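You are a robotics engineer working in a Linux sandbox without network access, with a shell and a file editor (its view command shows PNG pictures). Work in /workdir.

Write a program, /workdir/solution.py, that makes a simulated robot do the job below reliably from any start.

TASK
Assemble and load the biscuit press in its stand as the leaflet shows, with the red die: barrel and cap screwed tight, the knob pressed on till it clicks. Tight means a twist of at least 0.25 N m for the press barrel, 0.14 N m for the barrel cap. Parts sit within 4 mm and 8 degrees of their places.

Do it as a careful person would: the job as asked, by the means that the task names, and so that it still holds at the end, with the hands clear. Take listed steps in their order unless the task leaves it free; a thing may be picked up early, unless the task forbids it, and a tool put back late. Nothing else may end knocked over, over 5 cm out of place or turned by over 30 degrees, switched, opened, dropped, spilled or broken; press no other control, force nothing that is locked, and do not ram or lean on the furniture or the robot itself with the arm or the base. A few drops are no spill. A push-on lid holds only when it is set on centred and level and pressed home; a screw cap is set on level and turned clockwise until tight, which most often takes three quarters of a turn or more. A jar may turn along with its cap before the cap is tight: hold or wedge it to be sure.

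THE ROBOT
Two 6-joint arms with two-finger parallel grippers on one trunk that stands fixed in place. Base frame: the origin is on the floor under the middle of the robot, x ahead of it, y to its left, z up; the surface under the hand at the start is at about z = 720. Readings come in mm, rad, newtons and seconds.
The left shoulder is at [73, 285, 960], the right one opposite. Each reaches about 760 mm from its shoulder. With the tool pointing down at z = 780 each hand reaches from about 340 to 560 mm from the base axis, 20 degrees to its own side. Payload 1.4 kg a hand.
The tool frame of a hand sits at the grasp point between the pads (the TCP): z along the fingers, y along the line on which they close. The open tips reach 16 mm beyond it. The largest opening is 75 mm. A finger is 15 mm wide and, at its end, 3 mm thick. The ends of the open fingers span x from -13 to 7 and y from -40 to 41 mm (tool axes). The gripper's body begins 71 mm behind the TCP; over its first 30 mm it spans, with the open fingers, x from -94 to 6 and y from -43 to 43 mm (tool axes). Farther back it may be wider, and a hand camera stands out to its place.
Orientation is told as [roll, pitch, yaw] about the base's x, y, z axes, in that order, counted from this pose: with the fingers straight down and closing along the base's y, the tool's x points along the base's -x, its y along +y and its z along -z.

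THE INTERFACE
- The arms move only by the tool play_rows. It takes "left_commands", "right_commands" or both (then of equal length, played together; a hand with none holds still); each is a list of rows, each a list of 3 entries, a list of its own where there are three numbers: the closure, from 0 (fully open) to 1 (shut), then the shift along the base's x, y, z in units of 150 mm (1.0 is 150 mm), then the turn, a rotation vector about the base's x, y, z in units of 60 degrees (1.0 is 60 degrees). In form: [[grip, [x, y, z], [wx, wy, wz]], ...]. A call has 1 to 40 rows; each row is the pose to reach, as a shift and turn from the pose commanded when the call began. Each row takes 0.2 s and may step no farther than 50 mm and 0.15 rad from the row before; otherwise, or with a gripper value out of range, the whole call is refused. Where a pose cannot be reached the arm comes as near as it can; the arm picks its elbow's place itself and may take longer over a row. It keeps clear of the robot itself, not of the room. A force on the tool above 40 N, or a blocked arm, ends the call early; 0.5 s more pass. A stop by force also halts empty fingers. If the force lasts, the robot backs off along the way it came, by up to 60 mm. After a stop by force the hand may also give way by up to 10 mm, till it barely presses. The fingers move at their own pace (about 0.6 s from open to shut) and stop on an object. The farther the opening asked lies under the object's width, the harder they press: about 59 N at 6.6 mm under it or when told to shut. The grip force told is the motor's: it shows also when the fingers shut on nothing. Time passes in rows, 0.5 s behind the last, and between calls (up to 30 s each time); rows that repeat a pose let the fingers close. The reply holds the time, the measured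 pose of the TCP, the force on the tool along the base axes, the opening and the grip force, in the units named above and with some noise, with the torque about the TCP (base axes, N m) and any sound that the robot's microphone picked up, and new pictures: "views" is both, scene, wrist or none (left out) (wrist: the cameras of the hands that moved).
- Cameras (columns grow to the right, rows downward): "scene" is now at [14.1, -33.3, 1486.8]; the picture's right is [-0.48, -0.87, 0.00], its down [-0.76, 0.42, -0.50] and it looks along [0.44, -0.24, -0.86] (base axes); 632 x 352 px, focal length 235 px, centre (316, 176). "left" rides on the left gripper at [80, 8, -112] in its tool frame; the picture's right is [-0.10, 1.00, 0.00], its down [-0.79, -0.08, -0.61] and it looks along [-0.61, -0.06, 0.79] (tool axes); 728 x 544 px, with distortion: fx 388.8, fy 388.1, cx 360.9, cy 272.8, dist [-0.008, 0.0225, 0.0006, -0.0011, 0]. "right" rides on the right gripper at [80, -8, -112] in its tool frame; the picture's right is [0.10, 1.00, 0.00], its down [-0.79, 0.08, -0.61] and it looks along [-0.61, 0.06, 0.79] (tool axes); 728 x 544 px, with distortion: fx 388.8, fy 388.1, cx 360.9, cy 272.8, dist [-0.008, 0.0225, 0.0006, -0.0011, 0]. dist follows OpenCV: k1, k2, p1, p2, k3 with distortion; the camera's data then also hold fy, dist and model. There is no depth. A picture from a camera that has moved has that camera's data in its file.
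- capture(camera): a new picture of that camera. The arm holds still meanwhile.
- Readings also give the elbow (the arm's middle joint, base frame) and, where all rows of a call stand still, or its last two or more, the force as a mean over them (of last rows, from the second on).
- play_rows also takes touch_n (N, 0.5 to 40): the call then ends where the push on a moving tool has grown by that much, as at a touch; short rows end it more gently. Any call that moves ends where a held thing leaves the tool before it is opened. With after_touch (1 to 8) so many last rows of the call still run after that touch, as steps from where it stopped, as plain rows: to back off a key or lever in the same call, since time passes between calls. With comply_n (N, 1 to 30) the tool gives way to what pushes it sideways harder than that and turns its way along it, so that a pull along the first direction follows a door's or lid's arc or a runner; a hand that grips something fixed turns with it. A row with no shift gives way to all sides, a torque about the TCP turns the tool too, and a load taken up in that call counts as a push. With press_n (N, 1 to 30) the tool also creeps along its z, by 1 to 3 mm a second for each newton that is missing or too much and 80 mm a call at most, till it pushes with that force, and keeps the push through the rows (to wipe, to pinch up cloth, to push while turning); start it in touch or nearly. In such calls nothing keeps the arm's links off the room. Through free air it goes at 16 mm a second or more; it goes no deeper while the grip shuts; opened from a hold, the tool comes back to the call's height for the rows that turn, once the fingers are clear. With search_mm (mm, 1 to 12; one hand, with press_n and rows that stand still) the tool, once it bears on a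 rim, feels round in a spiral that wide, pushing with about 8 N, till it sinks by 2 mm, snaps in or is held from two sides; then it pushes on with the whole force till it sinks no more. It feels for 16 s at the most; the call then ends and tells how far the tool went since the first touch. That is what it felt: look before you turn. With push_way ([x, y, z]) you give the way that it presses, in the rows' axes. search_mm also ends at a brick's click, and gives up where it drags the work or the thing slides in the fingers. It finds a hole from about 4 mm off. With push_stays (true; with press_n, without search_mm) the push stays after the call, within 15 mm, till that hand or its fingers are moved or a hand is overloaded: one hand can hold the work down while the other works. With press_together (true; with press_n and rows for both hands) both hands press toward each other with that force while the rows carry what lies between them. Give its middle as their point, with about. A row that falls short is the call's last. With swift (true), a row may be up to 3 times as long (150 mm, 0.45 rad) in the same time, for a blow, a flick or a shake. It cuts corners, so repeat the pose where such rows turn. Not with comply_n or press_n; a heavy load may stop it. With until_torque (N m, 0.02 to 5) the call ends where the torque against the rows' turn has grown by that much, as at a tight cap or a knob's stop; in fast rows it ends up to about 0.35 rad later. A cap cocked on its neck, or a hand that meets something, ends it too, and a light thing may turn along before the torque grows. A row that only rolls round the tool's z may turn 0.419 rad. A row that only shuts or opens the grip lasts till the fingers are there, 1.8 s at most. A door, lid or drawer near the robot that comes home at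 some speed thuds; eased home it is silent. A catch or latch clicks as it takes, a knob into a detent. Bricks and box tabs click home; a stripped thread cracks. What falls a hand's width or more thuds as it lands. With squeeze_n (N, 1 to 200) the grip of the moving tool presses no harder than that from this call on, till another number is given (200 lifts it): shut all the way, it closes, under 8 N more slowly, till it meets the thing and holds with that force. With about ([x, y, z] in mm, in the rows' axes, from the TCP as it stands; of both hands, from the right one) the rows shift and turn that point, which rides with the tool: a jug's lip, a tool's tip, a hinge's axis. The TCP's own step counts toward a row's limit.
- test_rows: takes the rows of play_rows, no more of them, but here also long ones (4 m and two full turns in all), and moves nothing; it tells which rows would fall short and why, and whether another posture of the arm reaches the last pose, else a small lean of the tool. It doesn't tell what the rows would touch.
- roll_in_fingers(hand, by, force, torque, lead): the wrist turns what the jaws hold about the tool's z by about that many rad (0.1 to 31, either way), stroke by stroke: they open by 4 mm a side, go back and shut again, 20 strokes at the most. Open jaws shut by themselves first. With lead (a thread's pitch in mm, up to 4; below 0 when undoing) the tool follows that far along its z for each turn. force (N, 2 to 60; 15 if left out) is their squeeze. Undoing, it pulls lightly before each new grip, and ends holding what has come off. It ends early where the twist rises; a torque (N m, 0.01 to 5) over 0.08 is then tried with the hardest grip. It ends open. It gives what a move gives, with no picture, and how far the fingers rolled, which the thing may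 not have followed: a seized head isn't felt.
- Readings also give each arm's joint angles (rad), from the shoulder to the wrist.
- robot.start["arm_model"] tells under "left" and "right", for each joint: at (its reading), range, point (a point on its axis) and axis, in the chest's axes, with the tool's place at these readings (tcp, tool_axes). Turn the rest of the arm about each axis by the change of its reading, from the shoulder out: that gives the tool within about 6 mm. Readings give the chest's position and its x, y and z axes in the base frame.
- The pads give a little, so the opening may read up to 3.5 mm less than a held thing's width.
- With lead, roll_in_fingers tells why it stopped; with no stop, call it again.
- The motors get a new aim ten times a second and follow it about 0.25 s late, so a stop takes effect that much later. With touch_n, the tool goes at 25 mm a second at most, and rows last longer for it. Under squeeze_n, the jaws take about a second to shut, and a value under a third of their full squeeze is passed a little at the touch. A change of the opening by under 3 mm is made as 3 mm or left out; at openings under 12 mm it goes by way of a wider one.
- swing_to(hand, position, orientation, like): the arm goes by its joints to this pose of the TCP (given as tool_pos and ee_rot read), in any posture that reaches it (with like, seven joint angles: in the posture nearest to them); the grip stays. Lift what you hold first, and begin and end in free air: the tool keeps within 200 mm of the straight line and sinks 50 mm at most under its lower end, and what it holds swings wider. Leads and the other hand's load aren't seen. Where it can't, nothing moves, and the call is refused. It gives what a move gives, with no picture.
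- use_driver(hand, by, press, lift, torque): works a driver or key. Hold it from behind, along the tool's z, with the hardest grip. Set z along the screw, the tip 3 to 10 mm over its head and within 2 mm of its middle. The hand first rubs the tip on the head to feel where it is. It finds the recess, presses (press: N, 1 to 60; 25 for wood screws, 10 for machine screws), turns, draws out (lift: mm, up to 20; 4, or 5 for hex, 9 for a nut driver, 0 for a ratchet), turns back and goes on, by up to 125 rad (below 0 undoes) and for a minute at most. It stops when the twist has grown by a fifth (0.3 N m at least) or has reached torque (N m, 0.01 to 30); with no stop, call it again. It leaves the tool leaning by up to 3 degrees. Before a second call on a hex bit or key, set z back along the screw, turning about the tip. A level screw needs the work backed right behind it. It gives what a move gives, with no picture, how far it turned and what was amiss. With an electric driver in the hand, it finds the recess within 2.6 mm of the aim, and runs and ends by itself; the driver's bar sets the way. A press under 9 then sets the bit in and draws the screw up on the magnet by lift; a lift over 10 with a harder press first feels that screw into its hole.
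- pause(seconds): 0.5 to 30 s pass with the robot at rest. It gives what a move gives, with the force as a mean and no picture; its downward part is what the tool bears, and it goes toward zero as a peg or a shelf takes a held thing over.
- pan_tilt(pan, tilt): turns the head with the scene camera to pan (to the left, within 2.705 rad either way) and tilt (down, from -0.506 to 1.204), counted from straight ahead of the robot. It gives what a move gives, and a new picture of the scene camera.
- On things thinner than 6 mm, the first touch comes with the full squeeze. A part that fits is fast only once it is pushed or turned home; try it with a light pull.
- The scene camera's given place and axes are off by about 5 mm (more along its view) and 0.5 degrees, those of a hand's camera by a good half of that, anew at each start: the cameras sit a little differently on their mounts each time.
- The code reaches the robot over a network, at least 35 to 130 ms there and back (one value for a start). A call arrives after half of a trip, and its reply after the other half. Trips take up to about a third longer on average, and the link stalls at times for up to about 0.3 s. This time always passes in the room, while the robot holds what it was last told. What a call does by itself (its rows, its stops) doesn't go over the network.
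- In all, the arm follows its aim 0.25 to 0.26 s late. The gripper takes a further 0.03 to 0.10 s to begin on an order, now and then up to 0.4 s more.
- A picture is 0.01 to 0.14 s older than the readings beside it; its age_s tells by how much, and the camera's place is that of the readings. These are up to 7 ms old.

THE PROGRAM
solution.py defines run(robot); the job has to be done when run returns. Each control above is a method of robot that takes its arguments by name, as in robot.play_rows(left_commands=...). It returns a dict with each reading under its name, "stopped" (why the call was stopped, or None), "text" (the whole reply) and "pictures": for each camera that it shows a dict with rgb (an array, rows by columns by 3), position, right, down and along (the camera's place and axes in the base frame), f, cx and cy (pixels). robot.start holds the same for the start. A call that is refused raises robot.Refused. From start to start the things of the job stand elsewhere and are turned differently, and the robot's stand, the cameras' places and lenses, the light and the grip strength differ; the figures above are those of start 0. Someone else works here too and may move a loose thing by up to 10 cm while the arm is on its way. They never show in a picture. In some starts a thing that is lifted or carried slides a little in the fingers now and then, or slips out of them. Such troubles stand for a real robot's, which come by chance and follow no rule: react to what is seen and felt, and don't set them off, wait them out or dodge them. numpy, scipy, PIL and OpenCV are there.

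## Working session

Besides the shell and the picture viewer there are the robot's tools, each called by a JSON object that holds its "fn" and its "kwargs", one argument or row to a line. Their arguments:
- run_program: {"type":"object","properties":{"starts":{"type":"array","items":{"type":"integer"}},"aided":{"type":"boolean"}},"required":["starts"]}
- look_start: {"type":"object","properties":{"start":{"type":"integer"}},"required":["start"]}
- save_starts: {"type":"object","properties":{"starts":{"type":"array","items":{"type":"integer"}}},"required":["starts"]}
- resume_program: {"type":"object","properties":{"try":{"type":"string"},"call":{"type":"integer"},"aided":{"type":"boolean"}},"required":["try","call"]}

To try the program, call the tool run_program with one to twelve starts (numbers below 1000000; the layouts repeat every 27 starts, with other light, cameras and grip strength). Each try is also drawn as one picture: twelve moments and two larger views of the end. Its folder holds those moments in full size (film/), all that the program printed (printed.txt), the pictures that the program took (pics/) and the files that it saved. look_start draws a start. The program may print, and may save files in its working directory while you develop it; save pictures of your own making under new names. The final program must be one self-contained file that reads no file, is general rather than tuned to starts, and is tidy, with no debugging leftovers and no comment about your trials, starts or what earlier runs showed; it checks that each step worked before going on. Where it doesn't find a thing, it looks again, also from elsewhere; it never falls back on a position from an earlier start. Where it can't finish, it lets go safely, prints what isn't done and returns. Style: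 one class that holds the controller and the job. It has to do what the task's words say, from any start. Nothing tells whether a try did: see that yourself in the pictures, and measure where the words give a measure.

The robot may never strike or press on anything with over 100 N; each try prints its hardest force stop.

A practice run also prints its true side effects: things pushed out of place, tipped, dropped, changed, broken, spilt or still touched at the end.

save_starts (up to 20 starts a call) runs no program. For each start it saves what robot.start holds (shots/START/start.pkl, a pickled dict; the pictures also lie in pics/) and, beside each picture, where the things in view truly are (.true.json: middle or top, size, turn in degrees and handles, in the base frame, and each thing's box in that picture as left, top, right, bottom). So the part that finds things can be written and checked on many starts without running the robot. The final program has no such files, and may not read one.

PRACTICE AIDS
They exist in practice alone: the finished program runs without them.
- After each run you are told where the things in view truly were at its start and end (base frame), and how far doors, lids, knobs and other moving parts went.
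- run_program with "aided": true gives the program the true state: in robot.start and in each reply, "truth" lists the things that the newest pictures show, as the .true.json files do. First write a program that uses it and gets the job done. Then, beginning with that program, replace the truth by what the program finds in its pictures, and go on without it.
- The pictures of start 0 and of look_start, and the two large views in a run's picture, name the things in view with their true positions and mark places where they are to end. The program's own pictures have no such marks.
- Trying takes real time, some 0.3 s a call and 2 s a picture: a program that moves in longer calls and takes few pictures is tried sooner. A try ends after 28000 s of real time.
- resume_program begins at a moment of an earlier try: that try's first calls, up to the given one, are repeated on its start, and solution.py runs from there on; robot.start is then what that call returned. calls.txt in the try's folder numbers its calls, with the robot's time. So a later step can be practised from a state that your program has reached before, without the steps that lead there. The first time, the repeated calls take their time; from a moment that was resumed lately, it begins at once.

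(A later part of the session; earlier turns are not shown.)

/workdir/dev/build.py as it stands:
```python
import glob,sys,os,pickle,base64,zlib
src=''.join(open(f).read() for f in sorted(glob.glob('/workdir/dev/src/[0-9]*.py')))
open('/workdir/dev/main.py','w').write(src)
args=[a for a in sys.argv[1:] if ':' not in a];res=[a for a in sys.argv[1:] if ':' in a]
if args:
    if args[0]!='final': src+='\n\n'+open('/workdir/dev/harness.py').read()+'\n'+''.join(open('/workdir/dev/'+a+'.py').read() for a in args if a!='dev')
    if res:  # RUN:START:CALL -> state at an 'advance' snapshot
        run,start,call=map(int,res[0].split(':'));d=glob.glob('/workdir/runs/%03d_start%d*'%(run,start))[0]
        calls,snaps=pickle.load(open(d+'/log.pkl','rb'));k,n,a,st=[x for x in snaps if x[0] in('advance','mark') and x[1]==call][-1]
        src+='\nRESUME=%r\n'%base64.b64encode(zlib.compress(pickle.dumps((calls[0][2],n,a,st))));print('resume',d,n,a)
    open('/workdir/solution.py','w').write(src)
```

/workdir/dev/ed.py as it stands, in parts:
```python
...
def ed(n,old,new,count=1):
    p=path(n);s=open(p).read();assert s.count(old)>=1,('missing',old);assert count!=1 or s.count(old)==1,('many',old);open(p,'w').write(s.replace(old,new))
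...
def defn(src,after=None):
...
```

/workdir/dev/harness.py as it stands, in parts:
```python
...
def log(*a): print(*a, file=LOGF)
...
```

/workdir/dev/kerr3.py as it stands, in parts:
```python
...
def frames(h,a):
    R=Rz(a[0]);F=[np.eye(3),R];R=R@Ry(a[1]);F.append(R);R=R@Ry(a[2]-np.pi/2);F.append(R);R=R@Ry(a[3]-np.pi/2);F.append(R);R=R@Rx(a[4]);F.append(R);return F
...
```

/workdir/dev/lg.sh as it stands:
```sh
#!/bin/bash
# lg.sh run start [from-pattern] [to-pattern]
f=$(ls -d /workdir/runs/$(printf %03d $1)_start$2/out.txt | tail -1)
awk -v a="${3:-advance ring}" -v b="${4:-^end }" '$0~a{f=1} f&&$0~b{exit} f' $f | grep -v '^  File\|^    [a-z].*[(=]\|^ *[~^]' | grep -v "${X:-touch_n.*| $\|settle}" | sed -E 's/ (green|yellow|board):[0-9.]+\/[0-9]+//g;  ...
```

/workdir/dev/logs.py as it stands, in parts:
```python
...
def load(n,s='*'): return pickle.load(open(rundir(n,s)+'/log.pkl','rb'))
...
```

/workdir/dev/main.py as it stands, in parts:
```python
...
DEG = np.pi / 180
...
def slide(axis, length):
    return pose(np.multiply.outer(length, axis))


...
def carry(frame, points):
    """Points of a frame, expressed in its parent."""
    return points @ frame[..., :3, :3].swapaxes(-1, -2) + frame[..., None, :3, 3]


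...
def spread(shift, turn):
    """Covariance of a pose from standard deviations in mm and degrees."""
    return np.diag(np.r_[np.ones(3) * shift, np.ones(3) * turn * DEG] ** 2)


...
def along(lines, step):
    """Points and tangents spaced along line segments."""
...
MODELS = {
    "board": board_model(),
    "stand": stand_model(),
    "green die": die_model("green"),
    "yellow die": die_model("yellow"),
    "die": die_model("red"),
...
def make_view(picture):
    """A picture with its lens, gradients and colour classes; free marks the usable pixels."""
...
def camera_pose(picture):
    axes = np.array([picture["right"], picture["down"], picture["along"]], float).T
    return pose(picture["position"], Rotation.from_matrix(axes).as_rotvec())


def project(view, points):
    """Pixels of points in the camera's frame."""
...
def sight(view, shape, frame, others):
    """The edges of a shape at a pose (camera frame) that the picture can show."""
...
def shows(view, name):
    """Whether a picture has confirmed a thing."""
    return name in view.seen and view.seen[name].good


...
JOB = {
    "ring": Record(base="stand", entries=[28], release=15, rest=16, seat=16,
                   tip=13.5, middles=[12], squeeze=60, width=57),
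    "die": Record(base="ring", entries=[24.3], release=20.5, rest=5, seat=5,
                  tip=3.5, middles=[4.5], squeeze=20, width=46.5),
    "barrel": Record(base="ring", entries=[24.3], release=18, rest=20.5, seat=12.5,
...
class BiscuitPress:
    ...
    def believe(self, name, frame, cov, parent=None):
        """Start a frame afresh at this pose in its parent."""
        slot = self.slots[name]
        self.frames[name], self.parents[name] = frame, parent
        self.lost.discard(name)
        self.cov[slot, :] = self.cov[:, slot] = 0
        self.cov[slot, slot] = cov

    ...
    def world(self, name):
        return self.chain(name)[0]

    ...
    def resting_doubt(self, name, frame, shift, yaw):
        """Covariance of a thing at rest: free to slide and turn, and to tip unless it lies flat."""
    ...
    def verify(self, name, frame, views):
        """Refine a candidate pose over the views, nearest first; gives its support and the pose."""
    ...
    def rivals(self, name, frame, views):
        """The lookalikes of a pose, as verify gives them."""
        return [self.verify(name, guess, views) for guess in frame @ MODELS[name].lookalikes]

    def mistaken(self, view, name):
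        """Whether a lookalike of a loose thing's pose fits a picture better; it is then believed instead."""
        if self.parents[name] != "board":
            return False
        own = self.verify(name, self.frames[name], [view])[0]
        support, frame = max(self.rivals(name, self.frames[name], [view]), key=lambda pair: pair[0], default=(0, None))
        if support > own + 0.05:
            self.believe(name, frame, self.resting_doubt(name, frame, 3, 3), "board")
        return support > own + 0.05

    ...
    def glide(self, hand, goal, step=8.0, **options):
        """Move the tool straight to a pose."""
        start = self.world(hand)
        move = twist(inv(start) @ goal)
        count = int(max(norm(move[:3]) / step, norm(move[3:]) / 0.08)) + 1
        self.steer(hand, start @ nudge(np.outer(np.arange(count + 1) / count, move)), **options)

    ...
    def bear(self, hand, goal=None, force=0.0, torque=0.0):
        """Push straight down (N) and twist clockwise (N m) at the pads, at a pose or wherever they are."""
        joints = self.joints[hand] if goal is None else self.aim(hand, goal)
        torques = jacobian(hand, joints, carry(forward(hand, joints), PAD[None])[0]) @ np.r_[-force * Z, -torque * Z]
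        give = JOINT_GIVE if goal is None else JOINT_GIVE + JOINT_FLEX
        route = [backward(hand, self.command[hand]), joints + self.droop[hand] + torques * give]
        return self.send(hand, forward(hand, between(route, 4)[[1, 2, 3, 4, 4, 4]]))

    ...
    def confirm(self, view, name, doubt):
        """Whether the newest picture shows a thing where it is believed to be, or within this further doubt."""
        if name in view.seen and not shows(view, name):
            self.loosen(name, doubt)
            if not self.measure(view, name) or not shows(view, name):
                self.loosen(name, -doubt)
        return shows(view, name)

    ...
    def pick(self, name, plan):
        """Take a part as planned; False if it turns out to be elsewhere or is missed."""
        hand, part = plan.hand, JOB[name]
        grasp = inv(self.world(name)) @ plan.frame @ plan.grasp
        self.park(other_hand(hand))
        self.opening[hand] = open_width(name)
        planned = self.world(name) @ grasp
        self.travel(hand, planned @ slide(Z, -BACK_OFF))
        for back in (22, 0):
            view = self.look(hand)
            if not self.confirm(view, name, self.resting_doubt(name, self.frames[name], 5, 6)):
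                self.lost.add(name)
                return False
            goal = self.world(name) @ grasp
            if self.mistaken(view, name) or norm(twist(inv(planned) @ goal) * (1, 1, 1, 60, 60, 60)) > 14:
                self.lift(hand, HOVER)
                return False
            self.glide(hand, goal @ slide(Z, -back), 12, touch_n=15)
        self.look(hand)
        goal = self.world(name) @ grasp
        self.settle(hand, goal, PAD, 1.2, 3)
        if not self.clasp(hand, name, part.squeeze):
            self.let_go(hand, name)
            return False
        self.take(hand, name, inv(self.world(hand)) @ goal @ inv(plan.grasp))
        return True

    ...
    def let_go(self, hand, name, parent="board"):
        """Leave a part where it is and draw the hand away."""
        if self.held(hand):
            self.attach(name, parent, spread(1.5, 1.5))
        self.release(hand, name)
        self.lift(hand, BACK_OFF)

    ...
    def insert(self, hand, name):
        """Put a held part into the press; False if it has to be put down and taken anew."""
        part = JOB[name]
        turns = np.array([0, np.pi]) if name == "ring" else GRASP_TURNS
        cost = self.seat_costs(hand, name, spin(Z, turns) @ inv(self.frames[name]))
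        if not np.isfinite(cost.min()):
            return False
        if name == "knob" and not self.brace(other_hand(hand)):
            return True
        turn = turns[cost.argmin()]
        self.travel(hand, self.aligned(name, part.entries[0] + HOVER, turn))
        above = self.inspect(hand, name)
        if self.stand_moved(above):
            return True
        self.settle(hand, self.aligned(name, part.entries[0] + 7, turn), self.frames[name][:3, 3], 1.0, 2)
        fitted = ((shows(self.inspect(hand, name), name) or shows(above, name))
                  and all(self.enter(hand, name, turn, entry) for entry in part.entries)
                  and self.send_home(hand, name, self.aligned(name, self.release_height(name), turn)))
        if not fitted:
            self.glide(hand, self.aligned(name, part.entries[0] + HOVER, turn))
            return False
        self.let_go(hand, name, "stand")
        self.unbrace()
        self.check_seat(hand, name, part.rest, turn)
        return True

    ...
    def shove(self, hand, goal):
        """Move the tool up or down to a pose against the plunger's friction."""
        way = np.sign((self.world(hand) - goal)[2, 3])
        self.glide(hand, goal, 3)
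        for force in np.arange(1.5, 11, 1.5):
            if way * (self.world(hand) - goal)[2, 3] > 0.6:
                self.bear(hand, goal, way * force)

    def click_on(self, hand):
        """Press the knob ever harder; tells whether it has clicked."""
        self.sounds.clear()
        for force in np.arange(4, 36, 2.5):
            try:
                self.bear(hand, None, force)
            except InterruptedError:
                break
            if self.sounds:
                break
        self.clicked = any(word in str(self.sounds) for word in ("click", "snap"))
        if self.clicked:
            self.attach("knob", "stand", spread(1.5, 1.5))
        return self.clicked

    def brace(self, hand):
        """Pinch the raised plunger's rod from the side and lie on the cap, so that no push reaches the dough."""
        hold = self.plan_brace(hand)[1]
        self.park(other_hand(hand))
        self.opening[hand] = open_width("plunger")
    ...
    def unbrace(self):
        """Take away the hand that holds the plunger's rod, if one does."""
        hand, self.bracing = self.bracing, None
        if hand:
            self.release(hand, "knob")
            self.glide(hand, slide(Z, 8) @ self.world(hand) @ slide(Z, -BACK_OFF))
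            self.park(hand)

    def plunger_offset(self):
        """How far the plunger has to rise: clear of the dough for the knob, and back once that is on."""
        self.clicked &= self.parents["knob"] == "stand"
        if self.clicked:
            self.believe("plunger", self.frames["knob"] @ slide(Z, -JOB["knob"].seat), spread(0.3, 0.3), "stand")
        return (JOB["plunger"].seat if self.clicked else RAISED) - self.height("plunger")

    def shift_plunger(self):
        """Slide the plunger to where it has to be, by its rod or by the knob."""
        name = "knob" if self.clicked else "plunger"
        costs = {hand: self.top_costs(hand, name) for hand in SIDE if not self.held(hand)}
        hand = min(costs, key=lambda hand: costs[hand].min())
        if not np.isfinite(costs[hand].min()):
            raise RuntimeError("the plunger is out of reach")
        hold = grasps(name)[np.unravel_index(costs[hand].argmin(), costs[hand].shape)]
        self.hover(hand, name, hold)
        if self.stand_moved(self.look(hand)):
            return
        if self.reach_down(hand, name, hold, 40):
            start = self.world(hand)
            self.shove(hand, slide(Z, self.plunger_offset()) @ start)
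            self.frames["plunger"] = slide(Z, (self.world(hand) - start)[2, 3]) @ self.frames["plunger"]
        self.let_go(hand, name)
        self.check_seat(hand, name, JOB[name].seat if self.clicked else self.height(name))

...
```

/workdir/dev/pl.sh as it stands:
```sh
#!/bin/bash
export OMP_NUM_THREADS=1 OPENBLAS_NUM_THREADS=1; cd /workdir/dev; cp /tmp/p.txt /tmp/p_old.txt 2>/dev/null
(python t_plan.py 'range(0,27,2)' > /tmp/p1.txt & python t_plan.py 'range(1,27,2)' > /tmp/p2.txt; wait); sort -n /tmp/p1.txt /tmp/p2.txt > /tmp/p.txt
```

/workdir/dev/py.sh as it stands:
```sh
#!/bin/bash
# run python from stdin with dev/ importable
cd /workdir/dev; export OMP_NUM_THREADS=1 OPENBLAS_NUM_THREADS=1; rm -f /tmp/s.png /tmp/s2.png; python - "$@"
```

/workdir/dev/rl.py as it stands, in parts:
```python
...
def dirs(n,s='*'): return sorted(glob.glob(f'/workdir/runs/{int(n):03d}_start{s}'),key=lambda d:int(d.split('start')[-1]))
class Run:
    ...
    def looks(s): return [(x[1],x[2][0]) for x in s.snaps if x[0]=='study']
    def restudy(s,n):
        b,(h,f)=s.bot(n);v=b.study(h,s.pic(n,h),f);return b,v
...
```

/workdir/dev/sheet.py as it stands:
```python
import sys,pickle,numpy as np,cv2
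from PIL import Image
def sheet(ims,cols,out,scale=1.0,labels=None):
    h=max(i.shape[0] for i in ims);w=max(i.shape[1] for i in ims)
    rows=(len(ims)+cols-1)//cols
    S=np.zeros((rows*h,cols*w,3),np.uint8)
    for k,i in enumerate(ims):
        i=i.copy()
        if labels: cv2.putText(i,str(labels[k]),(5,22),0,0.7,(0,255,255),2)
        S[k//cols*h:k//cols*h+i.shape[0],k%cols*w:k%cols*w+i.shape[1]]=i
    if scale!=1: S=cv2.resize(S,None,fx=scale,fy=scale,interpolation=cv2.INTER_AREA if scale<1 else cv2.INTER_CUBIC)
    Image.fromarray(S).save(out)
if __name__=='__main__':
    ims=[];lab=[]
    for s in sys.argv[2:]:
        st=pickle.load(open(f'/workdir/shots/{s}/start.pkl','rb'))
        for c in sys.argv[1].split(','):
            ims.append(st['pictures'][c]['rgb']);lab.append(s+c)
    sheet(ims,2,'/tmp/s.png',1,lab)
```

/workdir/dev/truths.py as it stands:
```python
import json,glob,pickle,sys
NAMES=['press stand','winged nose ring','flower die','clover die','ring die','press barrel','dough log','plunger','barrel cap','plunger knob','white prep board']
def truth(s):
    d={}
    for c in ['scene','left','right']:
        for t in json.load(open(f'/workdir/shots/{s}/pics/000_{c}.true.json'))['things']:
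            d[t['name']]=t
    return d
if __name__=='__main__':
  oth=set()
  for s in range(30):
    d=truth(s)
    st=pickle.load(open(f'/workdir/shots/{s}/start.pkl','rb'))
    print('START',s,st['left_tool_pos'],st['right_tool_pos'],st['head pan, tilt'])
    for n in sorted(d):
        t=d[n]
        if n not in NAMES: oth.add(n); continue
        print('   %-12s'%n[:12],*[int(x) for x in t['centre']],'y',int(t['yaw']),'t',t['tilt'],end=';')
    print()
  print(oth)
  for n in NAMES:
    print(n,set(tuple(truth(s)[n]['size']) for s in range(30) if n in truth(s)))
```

```bash
cd /workdir/dev; W=250 ./lg.sh 22 8 'advance knob' | grep -v look;  W=250 ./lg.sh 22 8 'click_on' | grep look; python build.py dev 20:13:334; for s in 3 8 13; do  W=250 ./lg.sh 20 $s 'insert.*plunger' 'advance cap'; done
```

```text
#410 t1000 advance knob
#410 t1000 shift_plunger
   #419 left 1 {'squeeze_n': 40} F [-3.0, 1.9, 0.1] M [-0.08, -0.01, -0.05] w 8.9 35.5 | 
      #421 bear -1.5 0.00 F [-1.3, 1.2, -3.7] M [-0.03, -0.02, -0.02] off [-0.7 -1.1 -5.5] [ 0.2  0.3 -0.2] z 902.8 dyaw 0.03  st[369 11 744 y-163 t0] kn[471 -124 744 y84 t0] pl[369 11 872 y-64 t0]
      #422 bear -3.0 0.00 F [0.4, -0.9, -3.1] M [-0.03, 0.0, -0.01] off [-0.6 -0.9 -3.6] [ 0.1  0.3 -0.1] z 904.7 dyaw 0.14  st[369 11 744 y-163 t0] kn[471 -124 744 y84 t0] pl[369 11 874 y-64 t0]
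      #423 bear -4.5 0.00 F [-1.5, 2.0, -5.3] M [-0.13, 0.01, -0.11] off [-0.5 -0.7  0.5] [-0.  -0.2  0. ] z 908.8 dyaw 0.07  st[369 11 744 y-163 t0] kn[471 -124 744 y84 t0] pl[369 11 878 y-64 t0]
#426 t1034 check_seat left plunger 86.97
#427 t1035 advance knob
#427 t1035 plan knob -> R{hand=right cost=3.26 spot=None} 0.3s
#427 t1035 pick knob R{hand=right cost=3.26 spot=None}
   #437 right 1 {'squeeze_n': 60} F [-0.7, -0.6, 0.2] M [0.0, 0.01, 0.02] w 34.6 50.3 | 
#439 t1057 advance knob
#439 t1057 insert right knob
      #452 bear 1.5 0.00 F [-0.5, -0.1, 3.1] M [-0.01, -0.04, 0.02] off [-0.1  0.6  0.2] [-0.2 -0.1  0. ] z 874.3 dyaw 0.05  st[369 11 744 y-163 t0] kn[267 -376 988 y87 t14] pl[369 12 878 y-64 t0]
   #453 left 1 {'squeeze_n': 60} F [-0.3, 0.0, 2.1] M [0.0, 0.01, -0.01] w 8.9 49.7 | 
#453 t1088 brace left -> True 33.5s
      #460 bear 3.0 0.00 F [0.9, 1.2, 3.4] M [0.0, -0.01, 0.0] off [ 0.3 -1.3 -4.4] [-0.7  0.1 -0.1] z 931.4 dyaw 0.03  st[369 11 744 y-163 t0] kn[368 12 915 y-148 t0] pl[369 12 878 y-64 t0]
#460 t1106 enter right knob 4.19 66.30 -> True 13.8s
      #461 bear 4.0 0.00 F [3.9, 3.2, 4.0] M [0.0, 0.04, 0.01] off [ 0.   0.2 -0. ] [-0.1  0.1  0. ] z 931.3 dyaw 0.00  st[369 11 744 y-163 t0] kn[368 12 915 y-148 t0] pl[369 12 878 y-64 t0]
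      #462 bear 6.5 0.00 F [0.2, 0.9, 4.9] M [0.01, 0.01, 0.02] off [ 0.2 -0.2 -0.6] [-0. -0.  0.] z 930.7 dyaw 0.03  st[369 11 744 y-163 t0] kn[369 12 915 y-148 t0] pl[369 12 878 y-64 t0]
      #463 bear 9.0 0.00 F [0.1, -0.8, 7.7] M [0.01, -0.02, 0.04] off [ 0.2 -0.3 -0.5] [-0. -0.  0.] z 930.2 dyaw 0.03  st[369 11 744 y-163 t0] kn[369 12 915 y-148 t0] pl[369 12 878 y-64 t0]
      #464 bear 11.5 0.00 F [1.3, 0.3, 10.2] M [0.02, 0.04, 0.03] off [-0.2 -0.3 -0.5] [ 0.  -0.1  0. ] z 929.7 dyaw 0.02  st[369 11 744 y-163 t0] kn[369 12 914 y-148 t0] pl[369 12 878 y-64 t0]
      #465 bear 14.0 0.00 F [0.9, 0.2, 13.2] M [0.03, 0.03, 0.02] off [-0.1  0.2 -0.4] [-0.1 -0.   0. ] z 929.3 dyaw 0.01  st[369 11 744 y-163 t0] kn[369 12 914 y-148 t0] pl[369 12 878 y-64 t0]
   #466 heard: snap
      #466 bear 16.5 0.00 F [-0.5, 0.7, 16.1] M [0.05, 0.06, 0.01] off [ 0.2 -0.2 -1.4] [-0.1  0.1 -0.1] z 927.9 dyaw -0.08 snap st[369 11 744 y-163 t0] kn[369 12 913 y-148 t0] pl[369 12 878 y-64 t0]
#466 t1116 click_on right -> True 23.5s
#473 t1130 check_seat right knob 54 4.19
#474 t1131 advance knob
   in_place knob True xy [0.2 1.7] h 54.0 lean 1.8 st[369 11 744 y-163 t0] kn[369 11 898 y-146 t0] pl[369 11 862 y-62 t0]
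#474 t1131 withdraw
   #474 look right stand:0.36/2 !knob:0.19/8 cap:0.44/4 barrel:0.64/2 ring:0.70/0
resume /workdir/runs/020_start13 334 ('knob',)
#254 t589 insert right plunger
   #256 look right stand:0.69/2 knob:0.92/0 cap:0.86/1 barrel:0.72/1 ring:0.81/1 plunger:0.77/0
   #259 look right stand:0.76/3 knob:0.91/0 cap:0.88/1 barrel:0.70/1 ring:0.78/1 plunger:0.85/0
      #263 bear 3.0 0.00 F [0.3, -0.1, 0.7] M [0.01, 0.03, -0.01] off [ 0.7  0.3 -2.7] [ 0.  -0.2  0.2] z 909.5 dyaw 0.01  st[419 -108 744 y-92 t0] pl[419 -108 886 y143 t0]
#263 t612 enter right plunger 2.36 100 -> True 8.4s
      #265 bear 1.5 0.00 F [-1.1, -0.3, 0.5] M [0.0, 0.02, 0.02] off [ 0.6 -0.1  2.2] [ 0.  -0.3  0. ] z 889.3 dyaw -0.25  st[419 -108 744 y-92 t0] pl[419 -108 866 y143 t0]
      #266 bear 3.0 0.00 F [-0.2, 1.1, 2.0] M [-0.04, 0.02, 0.02] off [ 0.7 -0.1 -0.6] [ 0.  -0.3  0. ] z 886.6 dyaw -0.01  st[419 -108 744 y-92 t0] pl[419 -108 863 y143 t0]
#269 t622 check_seat right plunger 70 2.36
   #270 look right stand:0.67/2 knob:0.92/0 cap:0.87/0 barrel:0.69/1 ring:0.75/1 plunger:0.71/0
#270 t623 advance plunger
   in_place plunger True xy [-0.1  0.1] h 70.2 lean 0.3 st[419 -108 744 y-92 t0] pl[419 -108 863 y143 t0]
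#290 t683 insert right plunger
   #292 look right stand:0.65/1 dough:0.80/1 barrel:0.53/3 ring:0.53/4 plunger:0.82/2
   #295 look right stand:0.68/3 barrel:0.61/2 ring:0.71/8 plunger:0.78/0
      #300 bear 3.0 0.00 F [0.7, 0.4, 1.2] M [0.03, -0.04, -0.01] off [ 0.1  0.3 -0. ] [0.1 0.  0.1] z 912.2 dyaw 0.07  st[369 11 744 y-163 t0] pl[369 10 886 y-62 t1]
#300 t708 enter right plunger 3.67 100 -> True 18.1s
      #302 bear 1.5 0.00 F [-0.3, -0.3, 3.0] M [0.04, 0.03, -0.01] off [-0.1  0.7  5.3] [ 0.3 -0.1  0. ] z 892.5 dyaw 0.01  st[369 11 744 y-163 t0] pl[369 11 867 y-62 t1]
      #303 bear 3.0 0.00 F [-1.5, -0.5, 4.0] M [0.03, 0.02, 0.01] off [-0.1  0.7  3.2] [ 0.3 -0.1  0. ] z 890.4 dyaw -0.00  st[369 11 744 y-163 t0] pl[369 11 865 y-62 t1]
      #304 bear 4.5 0.00 F [-0.2, 0.8, 2.8] M [0.02, 0.03, -0.03] off [-0.4  1.  -0.3] [0.1 0.1 0.1] z 886.9 dyaw 0.07  st[369 11 744 y-163 t0] pl[369 11 862 y-62 t0]
#307 t720 check_seat right plunger 70 3.67
   #308 look right stand:0.65/5 barrel:0.61/1 ring:0.66/3 plunger:0.77/1
#308 t721 advance plunger
   in_place plunger True xy [-0.3  0.5] h 69.6 lean 0.4 st[369 11 744 y-163 t0] pl[369 11 862 y-62 t0]
#220 t538 insert left plunger
   #222 look left knob:0.35/0 barrel:0.66/1 plunger:0.66/37
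   #225 look left knob:0.51/0 barrel:0.80/0 plunger:0.66/2
      #229 bear 3.0 0.00 F [0.6, -0.6, 1.3] M [-0.03, -0.03, -0.01] off [-0.8  0.2 -1.7] [ 0.2  0.2 -0.1] z 918.6 dyaw -0.01  st[325 -65 744 y-51 t0] pl[324 -64 886 y-73 t0]
#229 t558 enter left plunger 1.31 100 -> True 11.1s
      #231 bear 1.5 0.00 F [0.5, 0.7, 1.1] M [0.0, 0.03, 0.0] off [ 0.1 -0.2  2.2] [-0.2 -0.2 -0. ] z 897.5 dyaw -0.09  st[325 -65 744 y-51 t0] pl[325 -65 865 y-73 t1]
      #232 bear 3.0 0.00 F [1.1, 0.9, 2.0] M [-0.01, 0.02, 0.0] off [-0.2  0.  -0.5] [ 0.2  0.1 -0. ] z 894.9 dyaw 0.01  st[325 -65 744 y-51 t0] pl[325 -64 863 y-73 t0]
#235 t568 check_seat left plunger 70 1.31
   #236 look left knob:0.91/0 barrel:0.78/0 plunger:0.78/0
#236 t569 advance plunger
   in_place plunger True xy [-0.2  0.3] h 70.6 lean 0.3 st[325 -65 744 y-51 t0] pl[325 -64 863 y-73 t0]
```

{"fn": "resume_program", "kwargs": {
  "try": "020_start13",
  "call": 334,
  "aided": true
}}

```text
start 13: the program ran to its end; ended at 988 s after 70 calls; force stops 0; side effects: none; picture: runs/023_start13/film.png
truly, at the start (base frame, mm): press stand middle [325.0, -65.0, 744.0], turned -51.0 degrees; winged nose ring middle [355.0, 237.0, 742.0], turned 154.0 degrees; flower die middle [317.0, 343.0, 734.0], turned 94.0 degrees; dough log middle [314.0, -233.0, 765.0], turned -100.0 degrees; plunger middle [416.0, -249.0, 763.0], turned -54.0 degrees; press barrel middle [548.0, 149.0, 757.0], turned 133.0 degrees; barrel cap middle [540.0, 14.0, 739.0], turned -53.0 degrees; plunger knob middle [514.0, -254.0, 744.0], turned 102.0 degrees; white prep board middle [412.0, 53.0, 725.0], turned -92.0 degrees; clover die middle [427.0, 318.0, 734.0], turned -92.0 degrees; ring die middle [506.0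, 290.0, 734.0], turned -92.0 degrees
truly, at the end (base frame, mm): press stand middle [325.0, -65.0, 744.0], turned -51.0 degrees; winged nose ring middle [326.0, -65.0, 758.0], turned 128.0 degrees; plunger middle [325.0, -65.0, 862.0], turned -79.0 degrees; press barrel middle [326.0, -65.0, 809.0], turned -75.0 degrees; barrel cap middle [326.0, -65.0, 857.0], turned 74.0 degrees; plunger knob middle [325.0, -65.0, 898.0], turned 159.0 degrees; sugared doughnut middle [428.0, -519.0, 888.0]; clover die middle [427.0, 318.0, 734.0], turned -92.0 degrees; sugared doughnut middle [520.0, -521.0, 888.0]; doughnut tray middle [475.0, -580.0, 878.0], turned -90.0 degrees; sugared doughnut middle [430.0, -638.0, 888.0]; ring die middle [506.0, 290.0, 734.0], turned -92.0 degrees; cooking apple middle [371.0, -474.0, 666.0], turned -8.0 degrees; cooking apple middle [379.0, -567.0, 666.0], turned -29.0 degrees; cooking apple middle [485.0, -467.0, 666.0], turned 2.0 degrees; cooking apple basket middle [459.0, -568.0, 669.0], slid to 0.0 (shut 0.0, open 250.0)
truly, parts that move: cooking apple basket slides from 0 (shut) to 250 (open) mm: 0 at the start, 0 to 0 on the way, 0 at the end; pasta roller crank turns from 0 (shut) to 360 (open) degrees: -0 at the start, -0 to -0 on the way, -0 at the end
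```

```bash
cd /workdir/dev
W=250 ./lg.sh 23 13 'brace' ; ./py.sh <<'E'
from rl import *
import pickle
for d,a in (('022_start8',466),('023_start13',385)):
  calls,snaps=pickle.load(open('/workdir/runs/%s/log.pkl'%d,'rb'))
  for n in range(a,len(calls)):
    nm,k,r=calls[n];T={x['name']:x for x in r.get('truth',[])}
    h=next((a[:-9] for a in k if a.endswith('_commands')),None)
    print(n,h,'t%.1f'%r['t'],r['left_gripper_width'],r['right_gripper_width'],[T[x]['centre'][2] for x in('plunger','plunger knob') if x in T],r.get('heard') or '',end=' | ')
  print()
E
```

```text
#377 t929 brace left -> True 44.6s
   #379 look right stand:0.51/1 knob:0.76/0 cap:0.80/14 barrel:0.83/1 ring:0.80/1 plunger:0.43/3
   #382 look right stand:0.56/1 knob:0.83/0 cap:0.80/9 barrel:0.84/2 ring:0.78/1 plunger:0.47/0
      #388 bear 3.0 0.00 F [0.8, -0.3, 0.2] M [-0.05, 0.04, -0.01] off [-0.1 -0.3 -3.8] [-0.4  0.4  0.1] z 935.2 dyaw 0.18  st[325 -65 744 y-51 t0] kn[326 -66 920 y160 t1] pl[326 -65 879 y-78 t1]
#388 t955 enter right knob 0.79 66.30 -> True 33.4s
      #389 bear 4.0 0.00 F [0.0, -1.7, 1.4] M [-0.01, -0.01, -0.02] off [ 0.1 -0.  -4. ] [-0.1  0.2 -0. ] z 931.1 dyaw -0.02  st[325 -65 744 y-51 t0] kn[326 -66 916 y160 t1] pl[326 -65 879 y-78 t1]
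      #390 bear 6.5 0.00 F [0.3, -0.4, 4.7] M [-0.02, 0.01, 0.02] off [-0.   0.1 -0.5] [-0.1  0.   0.1] z 930.6 dyaw 0.13  st[325 -65 744 y-51 t0] kn[326 -66 916 y160 t1] pl[326 -65 879 y-78 t1]
      #391 bear 9.0 0.00 F [0.9, 0.3, 8.6] M [0.03, 0.02, 0.02] off [-0.2 -0.  -0.1] [-0.1  0.1  0.1] z 930.5 dyaw 0.09  st[325 -65 744 y-51 t0] kn[326 -66 916 y160 t1] pl[326 -65 879 y-78 t1]
      #392 bear 11.5 0.00 F [0.4, 0.8, 10.6] M [0.01, 0.02, -0.01] off [-0.   0.1 -0.3] [-0.  -0.   0.3] z 930.2 dyaw 0.27  st[325 -65 744 y-51 t0] kn[326 -66 916 y160 t1] pl[326 -65 879 y-78 t1]
      #393 bear 14.0 0.00 F [-0.2, -0.9, 11.9] M [0.01, 0.0, -0.01] off [ 0.5 -0.  -0.3] [-0.  -0.1  0.1] z 929.9 dyaw 0.05  st[325 -65 744 y-51 t0] kn[327 -66 916 y160 t1] pl[326 -65 879 y-78 t1]
      #394 bear 16.5 0.00 F [-0.9, -0.5, 14.7] M [0.03, 0.02, 0.0] off [ 0.   0.2 -0.4] [ 0.  0. -0.] z 929.5 dyaw -0.01  st[325 -65 744 y-51 t0] kn[327 -66 916 y160 t1] pl[326 -65 879 y-78 t1]
   #395 heard: snap
      #395 bear 19.0 0.00 F [-0.2, 0.0, 17.5] M [0.02, 0.01, -0.06] off [-0.2 -0.4 -1. ] [-0.2  0.1  0.1] z 928.5 dyaw 0.06 snap st[325 -65 744 y-51 t0] kn[327 -66 915 y160 t1] pl[326 -65 879 y-78 t1]
#395 t968 click_on right -> True 37.7s
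#402 t982 check_seat right knob 54 0.79
   #403 look right stand:0.54/2 !knob:0.20/15 cap:0.61/4 barrel:0.78/2 ring:0.84/1
#403 t983 advance knob
   in_place knob True xy [0.1 2.5] h 53.9 lean 2.7 st[325 -65 744 y-51 t0] kn[325 -65 898 y159 t0] pl[325 -65 862 y-79 t0]
#403 t983 withdraw
466 right t1116.2 8.9 34.6 [878.0, 913.0] snap | 467 right t1117.2 8.9 34.6 [878.0, 914.0]  | 468 right t1118.1 8.9 59.7 [878.0, 914.0]  | 469 right t1120.1 8.9 59.7 [878.0, 914.0]  | 470 left t1120.9 8.9 59.7 [878.0, 914.0]  | 471 left t1122.3 59.4 59.7 [862.0, 898.0]  | 472 left t1124.5 59.4 59.7 [862.0, 898.0]  | 473 left t1129.9 59.4 59.7 [862.0, 898.0]  | 474 right t1130.7 59.4 59.7 [862.0, 898.0]  | 475 right t1136.8 59.4 59.7 [862.0, 898.0]  | 
385 right t949.4 8.6 34.6 [879.0, 933.0]  | 386 right t951.8 8.6 34.6 [879.0, 933.0]  | 387 right t953.4 8.6 34.6 [879.0, 925.0]  | 388 right t955.2 8.6 34.6 [879.0, 920.0]  | 389 right t957.0 8.6 34.6 [879.0, 916.0]  | 390 right t958.9 8.6 34.6 [879.0, 916.0]  | 391 right t960.7 8.6 34.6 [879.0, 916.0]  | 392 right t962.5 8.6 34.6 [879.0, 916.0]  | 393 right t964.3 8.6 34.6 [879.0, 916.0]  | 394 right t966.1 8.6 34.6 [879.0, 916.0]  | 395 right t967.9 8.6 34.6 [879.0, 915.0] snap | 396 right t968.7 8.6 34.6 [879.0, 915.0]  | 397 right t969.7 8.6 59.7 [879.0, 915.0]  | 398 right t971.7 8.6 59.7 [879.0, 915.0]  | 399 left t972.5 8.6 59.7 [879.0, 915.0]  | 400 left t973.8 59.4 59.7 [862.0, 898.0]  | 401 left t976.0 59.4 59.7 [862.0, 898.0]  | 402 left t982.2 59.4 59.7 [862.0, 898.0]  | 403 right t983.0 59.4 59.7 [862.0, 898.0]  | 404 right t988.3 59.4 59.7 [862.0, 898.0]  | 
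```

```bash
cd /workdir/dev; ./py.sh <<'E'
from ed import *
defn('''
    def click_on(self, hand):
        """Press the knob ever harder until it clicks, then lower the plunger with it; False if it does not."""
        self.sounds.clear()
        for force in np.arange(4, 36, 2.5):
            try:
                self.bear(hand, None, force)
            except InterruptedError:
                break
            if self.sounds:
                break
        self.clicked = any(word in str(self.sounds) for word in ("click", "snap"))
        if self.clicked:
            self.believe("knob", self.frames["plunger"] @ slide(Z, JOB["knob"].seat), spread(0.5, 0.5), "stand")
            self.bear(hand)
            self.unbrace()
            self.slide_plunger(hand)
        return self.clicked
''')
defn('''
    def slide_plunger(self, hand):
        """Move the gripped plunger by its offset."""
        start = self.world(hand)
        self.shove(hand, slide(Z, self.plunger_offset()) @ start)
        self.frames["plunger"] = slide(Z, (self.world(hand) - start)[2, 3]) @ self.frames["plunger"]
''','plunger_offset')
ed(8,'''            start = self.world(hand)
            self.shove(hand, slide(Z, self.plunger_offset()) @ start)
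            self.frames["plunger"] = slide(Z, (self.world(hand) - start)[2, 3]) @ self.frames["plunger"]
        self.let_go''','''            self.slide_plunger(hand)
        self.let_go''')
ed(8,'''        self.let_go(hand, name, "stand")
        self.unbrace()
''','''        self.let_go(hand, name, "stand")
''')
ed(8,'"""Slide the plunger to where it has to be, by its rod or by the knob."""','"""Take the plunger by its rod, or by the knob, and slide it to where it has to be."""')
E
python build.py; cat > t_mis.py <<'E'
from rl import *
for rn in (15,17,20):
  for d in dirs(rn):
    r=Run(d);picks=[x[1] for x in r.snaps if x[0]=='advance' and x[2][0]=='barrel']
    out=[]
    for n,h in r.looks():
        if not picks or not picks[0]<n<picks[0]+20: continue
        try: b,v=r.restudy(n)
        except Exception as e: continue
        if b.parents.get('barrel')!='board' or 'barrel' not in v.seen: continue
        own=b.verify('barrel',b.frames['barrel'],[v])[0];riv=[x[0] for x in b.rivals('barrel',b.frames['barrel'],[v])]
        eye=(inv(b.frames['barrel'])@v.eye)[:3,3]-(0,0,50)
        out.append('#%d %.2f/%.2f,%.2f a%.0f'%(n,own,*riv,np.arccos(abs(eye[2])/norm(eye))/DEG))
    print(rn,r.start,' | '.join(out))
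E
./py.sh < t_mis.py
```

```text
15 3 #75 0.13/0.16,0.20 a36 | #82 0.71/0.32,0.47 a34 | #84 0.72/0.40,0.47 a30 | #86 0.81/0.45,0.52 a26
15 6 #78 0.20/0.08,0.05 a77 | #85 0.80/0.13,0.43 a84 | #87 0.78/0.17,0.43 a88 | #89 0.75/0.16,0.55 a87
15 8 
15 26 #75 0.75/0.45,0.52 a77 | #83 0.81/0.31,0.17 a83 | #85 0.75/0.25,0.28 a79 | #87 0.69/0.35,0.32 a74
17 3 #80 0.06/0.11,0.04 a36 | #87 0.69/0.56,0.43 a35 | #89 0.77/0.56,0.39 a30 | #91 0.75/0.54,0.45 a26
17 6 #105 0.21/0.08,0.06 a77 | #112 0.73/0.22,0.48 a88 | #114 0.78/0.41,0.49 a84 | #116 0.78/0.39,0.51 a80
17 10 #82 0.76/0.33,0.50 a84 | #84 0.76/0.29,0.42 a78 | #86 0.75/0.27,0.37 a74 | #89 0.12/0.11,0.15 a22
17 26 #78 0.79/0.51,0.52 a76 | #81 0.73/0.36,0.50 a82 | #83 0.77/0.36,0.55 a87 | #85 0.81/0.31,0.62 a88
20 3 #86 0.15/0.12,0.14 a36 | #93 0.69/0.26,0.46 a34 | #95 0.75/0.39,0.48 a30 | #97 0.83/0.41,0.51 a26
20 5 #111 0.47/0.59,0.35 a14 | #114 0.43/0.35,0.39 a14 | #117 0.54/0.51,0.53 a11 | #119 0.46/0.59,0.42 a13 | #122 0.55/0.65,0.59 a11 | #125 0.53/0.39,0.45 a8 | #128 0.37/0.45,0.46 a19
20 8 #77 0.67/0.54,0.28 a36 | #80 0.66/0.42,0.26 a36 | #82 0.62/0.43,0.25 a30 | #84 0.58/0.31,0.28 a25
20 13 #73 0.73/0.50,0.41 a45 | #75 0.74/0.57,0.52 a41 | #77 0.80/0.59,0.44 a36
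20 26 #114 0.71/0.25,0.39 a21 | #117 0.70/0.51,0.45 a21 | #119 0.65/0.64,0.38 a15 | #121 0.69/0.59,0.41 a12
```

```bash
cd /workdir/dev; ./py.sh <<'E'
from ed import *
ed(5,'''        if self.parents[name] != "board":
            return False
        own =''','''        sight = (inv(self.frames[name]) @ view.eye)[:3, 3] - MODELS[name].centre
        if self.parents[name] != "board" or name == "barrel" and abs(sight[2]) > 0.9 * norm(sight):
            return False
        own =''')
ed(8,'''            if not self.confirm(view, name, self.resting_doubt(name, self.frames[name], 5, 6)):
''','''            if not shows(view, name):
''')
E
python build.py; time ./pl.sh; cat /tmp/p.txt; python truths.py | grep -A1 "^START \(15\|17\|22\|25\|10\) " | cut -c1-520
```

```text
0 9s ri: r8/2.1 | di: r15/2.0 | ba: r112/8.1>L l45/3.2 [r8:195] | do: r15/1.6 | pl: r15/1.2 | ca: r60/4.1 [r8:195] | kn: r15/2.2
1 10s ri: l8/2.1 | di: l8/1.7 | ba: l60/7.4>U l8/1.4 [l8:195] | do: l15/1.6 | pl: r8/0.9 | ca: r-45/4.3 [r8:195] | kn: r15/3.0
2 2s ri: l23/3.1 | di: l23/2.3 | ba: l75/4.3 [l30:150] | do: l30/2.4 | pl: r60/3.7 | ca: l53/4.1 [l30:130] | kn: l53/6.0
3 3s ri: r8/2.1 | di: l23/2.3 | ba: r-60/3.9 [r8:195] | do: r8/1.4 | pl: r8/0.9 | ca: r8/1.7 [r8:195] | kn: r15/2.4
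4 3s ri: l8/2.1 | di: l45/3.1 | ba: l68/3.3 [l8:195] | do: r15/1.6 | pl: r-22/2.1 | ca: r8/1.7 [r8:195] | kn: r15/2.8
5 3s ri: r38/4.1 | di: l15/2.0 | ba: l-60/4.0 [l15:195] | do: r23/2.0 | pl: r23/1.6 | ca: l23/2.5 [r23:165] | kn: r30/3.2
6 2s ri: r38/3.6 | di: r38/4.5 | ba: r53/3.3 [r45:95] | do: r45/3.2 | pl: r45/2.9 | ca: r45/3.7 [r53:95] | kn: r53/6.8
7 2s ri: l30/3.2 | di: l30/2.7 | ba: l53/4.4 [l45:110] | do: r53/3.7 | pl: r53/3.3 | ca: r53/4.1 [l45:100] | kn: l53/5.0
8 3s ri: l8/2.1 | di: r15/2.0 | ba: l-60/4.1 [l8:195] | do: l23/2.0 | pl: r15/1.2 | ca: r8/1.7 [l8:195] | kn: r15/2.7
9 9s ri: l8/2.1 | di: l8/1.7 | ba: l90/7.0>L l60/3.3 [l8:195] | do: r8/1.3 | pl: r8/0.9 | ca: r0/1.7 [r8:195] | kn: r8/2.1
10 11s ri: l8/2.1 | di: l8/1.7 | ba: r-37/3.6 [l8:195] | do: r-90/18.8>L l-45/7.0>U l15/1.6 | pl: r8/0.9 | ca: l30/2.9 [r8:195] | kn: r15/2.5
11 3s ri: l15/2.4 | di: r8/1.7 | ba: l75/3.5 [r8:195] | do: r30/2.4 | pl: r15/1.2 | ca: r15/2.1 [r8:195] | kn: r23/2.8
12 3s ri: r0/2.3 | di: r8/1.7 | ba: r-60/4.8 [r8:195] | do: r8/1.3 | pl: r8/0.9 | ca: r30/2.4 [r8:195] | kn: r8/2.2
13 9s ri: l8/2.1 | di: l8/1.7 | ba: l112/7.8>L l60/3.3 [l8:195] | do: r8/1.3 | pl: r8/0.9 | ca: l23/2.5 [r7:195] | kn: r8/2.1
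14 8s ri: l38/3.6 | di: l8/1.7 | ba: l75/5.7 [l8:195] | do: l45/3.2 | pl: r45/2.9 | ca: r45/3.7 [l8:195] | kn: l23/2.6
15 3s ri: l8/2.1 | di: l-22/2.6 | ba: l60/3.3 [l7:195] | do: l15/1.6 | pl: NONE | ca: l38/3.3 [l8:195] | kn: l30/3.2
16 9s ri: r23/2.8 | di: r23/2.3 | ba: l-45/7.3>U r23/1.9 [r30:140] | do: r30/2.4 | pl: r30/2.1 | ca: r38/2.9 [r30:120] | kn: r30/3.8
17 4s ri: l8/2.3 | di: l15/2.0 | ba: l-60/3.9 [l15:195] | do: NONE | pl: r45/2.9 | ca: l23/2.5 [l23:165] | kn: r30/7.8>U l23/3.2
18 8s ri: l30/3.2 | di: l30/2.7 | ba: l90/6.9>L l53/3.3 [r8:195] | do: r23/2.0 | pl: r30/2.1 | ca: r23/2.5 [r15:195] | kn: r23/2.8
19 2s ri: l8/2.1 | di: l8/1.7 | ba: l-45/4.2 [l8:195] | do: l23/2.4 | pl: r75/4.2 | ca: r38/3.3 [l8:195] | kn: l45/3.9
20 9s ri: r23/2.8 | di: r30/5.3 | ba: l75/7.7 [r30:145] | do: r30/2.4 | pl: r30/2.1 | ca: r30/2.9 [r30:125] | kn: r30/3.8
21 2s ri: l23/2.8 | di: l23/2.3 | ba: r75/4.3 [l38:135] | do: l38/2.8 | pl: r45/2.9 | ca: l30/2.9 [l38:125] | kn: r53/4.8
22 8s ri: l15/2.4 | di: l15/2.0 | ba: r75/8.0 [l15:195] | do: l23/2.2 | pl: r38/2.8 | ca: l45/4.1 [l23:155] | kn: NONE
23 2s ri: r-30/4.9 | di: l30/2.7 | ba: r-37/3.9 [r8:195] | do: r15/1.6 | pl: r-7/2.0 | ca: r15/2.1 [r8:195] | kn: r23/2.7
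24 2s ri: l23/2.8 | di: r8/1.7 | ba: l38/3.2 [r8:195] | do: r23/2.0 | pl: r23/1.6 | ca: r15/2.1 [r15:195] | kn: r23/2.9
25 9s ri: r15/3.0 | di: r45/3.6 | ba: l-45/7.3>U r23/1.9 [r23:145] | do: r30/2.4 | pl: r30/2.1 | ca: r30/2.9 [r30:140] | kn: NONE
26 2s ri: r15/2.5 | di: r30/2.7 | ba: l68/3.3 [r23:145] | do: r30/2.4 | pl: r30/2.1 | ca: r23/2.8 [r30:135] | kn: r30/3.7
START 10 [375.8, 216.1, 951.8] [266.6, -453.9, 1013.1] [0.33, 1.154]
   barrel cap   548 13 739 y -55 t 0;   clover die   460 265 734 y -90 t 0;   dough log    643 -239 740 y 93 t 90;   flower die   342 314 734 y 95 t 0;   plunger      404 -213 763 y -173 t 0;   plunger knob 482 -151 744 y 45 t 0;   press barrel 611 -135 754 y 20 t 78;   press stand  370 -17 744 y -30 t 0;   ring die     540 240 734 y -90 t 0;   white prep b 455 0 725 y -90 t 0;   winged nose  386 209 742 y 98 t 0;
--
START 15 [301.2, 148.0, 1002.7] [290.8, -163.0, 1023.1] [0.332, 1.061]
   barrel cap   420 -184 739 y 139 t 0;   clover die   469 420 734 y -91 t 0;   dough log    534 197 765 y 58 t 0;   flower die   315 240 733 y 8 t 23;   plunger      548 -227 758 y 52 t 22;   plunger knob 563 29 744 y -32 t 0;   press barrel 401 270 757 y 82 t 90;   press stand  398 63 744 y -116 t 0;   ring die     548 393 734 y -91 t 0;   white prep b 457 155 725 y -91 t 0;   winged nose  356 408 742 y 40 t 0;
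--
START 17 [289.3, 167.7, 981.9] [255.0, -99.7, 1011.7] [-0.037, 1.035]
   barrel cap   382 -93 739 y 96 t 0;   clover die   505 248 734 y -89 t 0;   dough log    693 56 740 y -91 t 90;   flower die   371 255 734 y -93 t 0;   plunger      503 -277 763 y 12 t 0;   plunger knob 620 -112 744 y 38 t 0;   press barrel 474 318 757 y -1 t 90;   press stand  502 87 744 y -72 t 0;   ring die     585 225 734 y -89 t 0;   white prep b 504 -17 725 y -89 t 0;   winged nose  367 84 742 y 6 t 0;
--
START 22 [285.7, 174.7, 1001.8] [262.9, -71.1, 1016.5] [0.164, 1.049]
   barrel cap   636 149 739 y 132 t 19;   clover die   319 283 734 y -47 t 0;   dough log    438 -51 765 y -60 t 0;   flower die   363 32 734 y 167 t 0;   plunger      549 -164 763 y -26 t 0;   plunger knob 754 -128 744 y -98 t 0;   press barrel 590 -26 757 y 126 t 90;   press stand  501 74 744 y 120 t 0;   ring die     394 320 734 y -47 t 0;   white prep b 497 87 725 y -47 t 0;   winged nose  306 123 742 y 126 t 0;
--
START 25 [300.7, 392.1, 950.1] [371.9, -267.1, 951.5] [-0.021, 1.044]
   barrel cap   601 -145 739 y 107 t 0;   clover die   510 165 734 y -90 t 0;   dough log    368 -309 765 y 64 t 0;   flower die   427 218 734 y -65 t 0;   plunger      373 -224 763 y 92 t 0;   plunger knob 391 -144 744 y 30 t 0;   press barrel 550 59 757 y -67 t 90;   press stand  566 -344 744 y 170 t 0;   ring die     590 140 734 y -90 t 0;   white prep b 505 -100 725 y -90 t 0;   winged nose  355 21 740 y -88 t 16;
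real	1m18.734s
user	2m18.000s
sys	0m1.142s
```

```bash
cd /workdir/dev; ./py.sh <<'E'
from rl import *
import t_plan
ims=[]
for s in (15,22,17,25):
    st=pickle.load(open(f'/workdir/shots/{s}/start.pkl','rb'));b=t_plan.world(s);p=st['pictures']['scene'];v=make_view(p);E=inv(camera_pose(p))
    im=cv2.resize(p['rgb'],None,fx=1.5,fy=1.5,interpolation=cv2.INTER_CUBIC)
    for lines,col in (([((-500,235,145),(390,235,145)),((390,235,145),(390,-120,145)),((390,-120,145),(600,-120,145))],(255,0,0)),):
        for u in project(v,carry(E@b.world('board'),along(lines,10)[0])): cv2.circle(im,tuple((u*1.5).round().astype(int)),1,col,-1)
    ims.append(im)
sheet(ims,2,'/tmp/s.png',1,[15,22,17,25])
E
```

```text
(no output)
```

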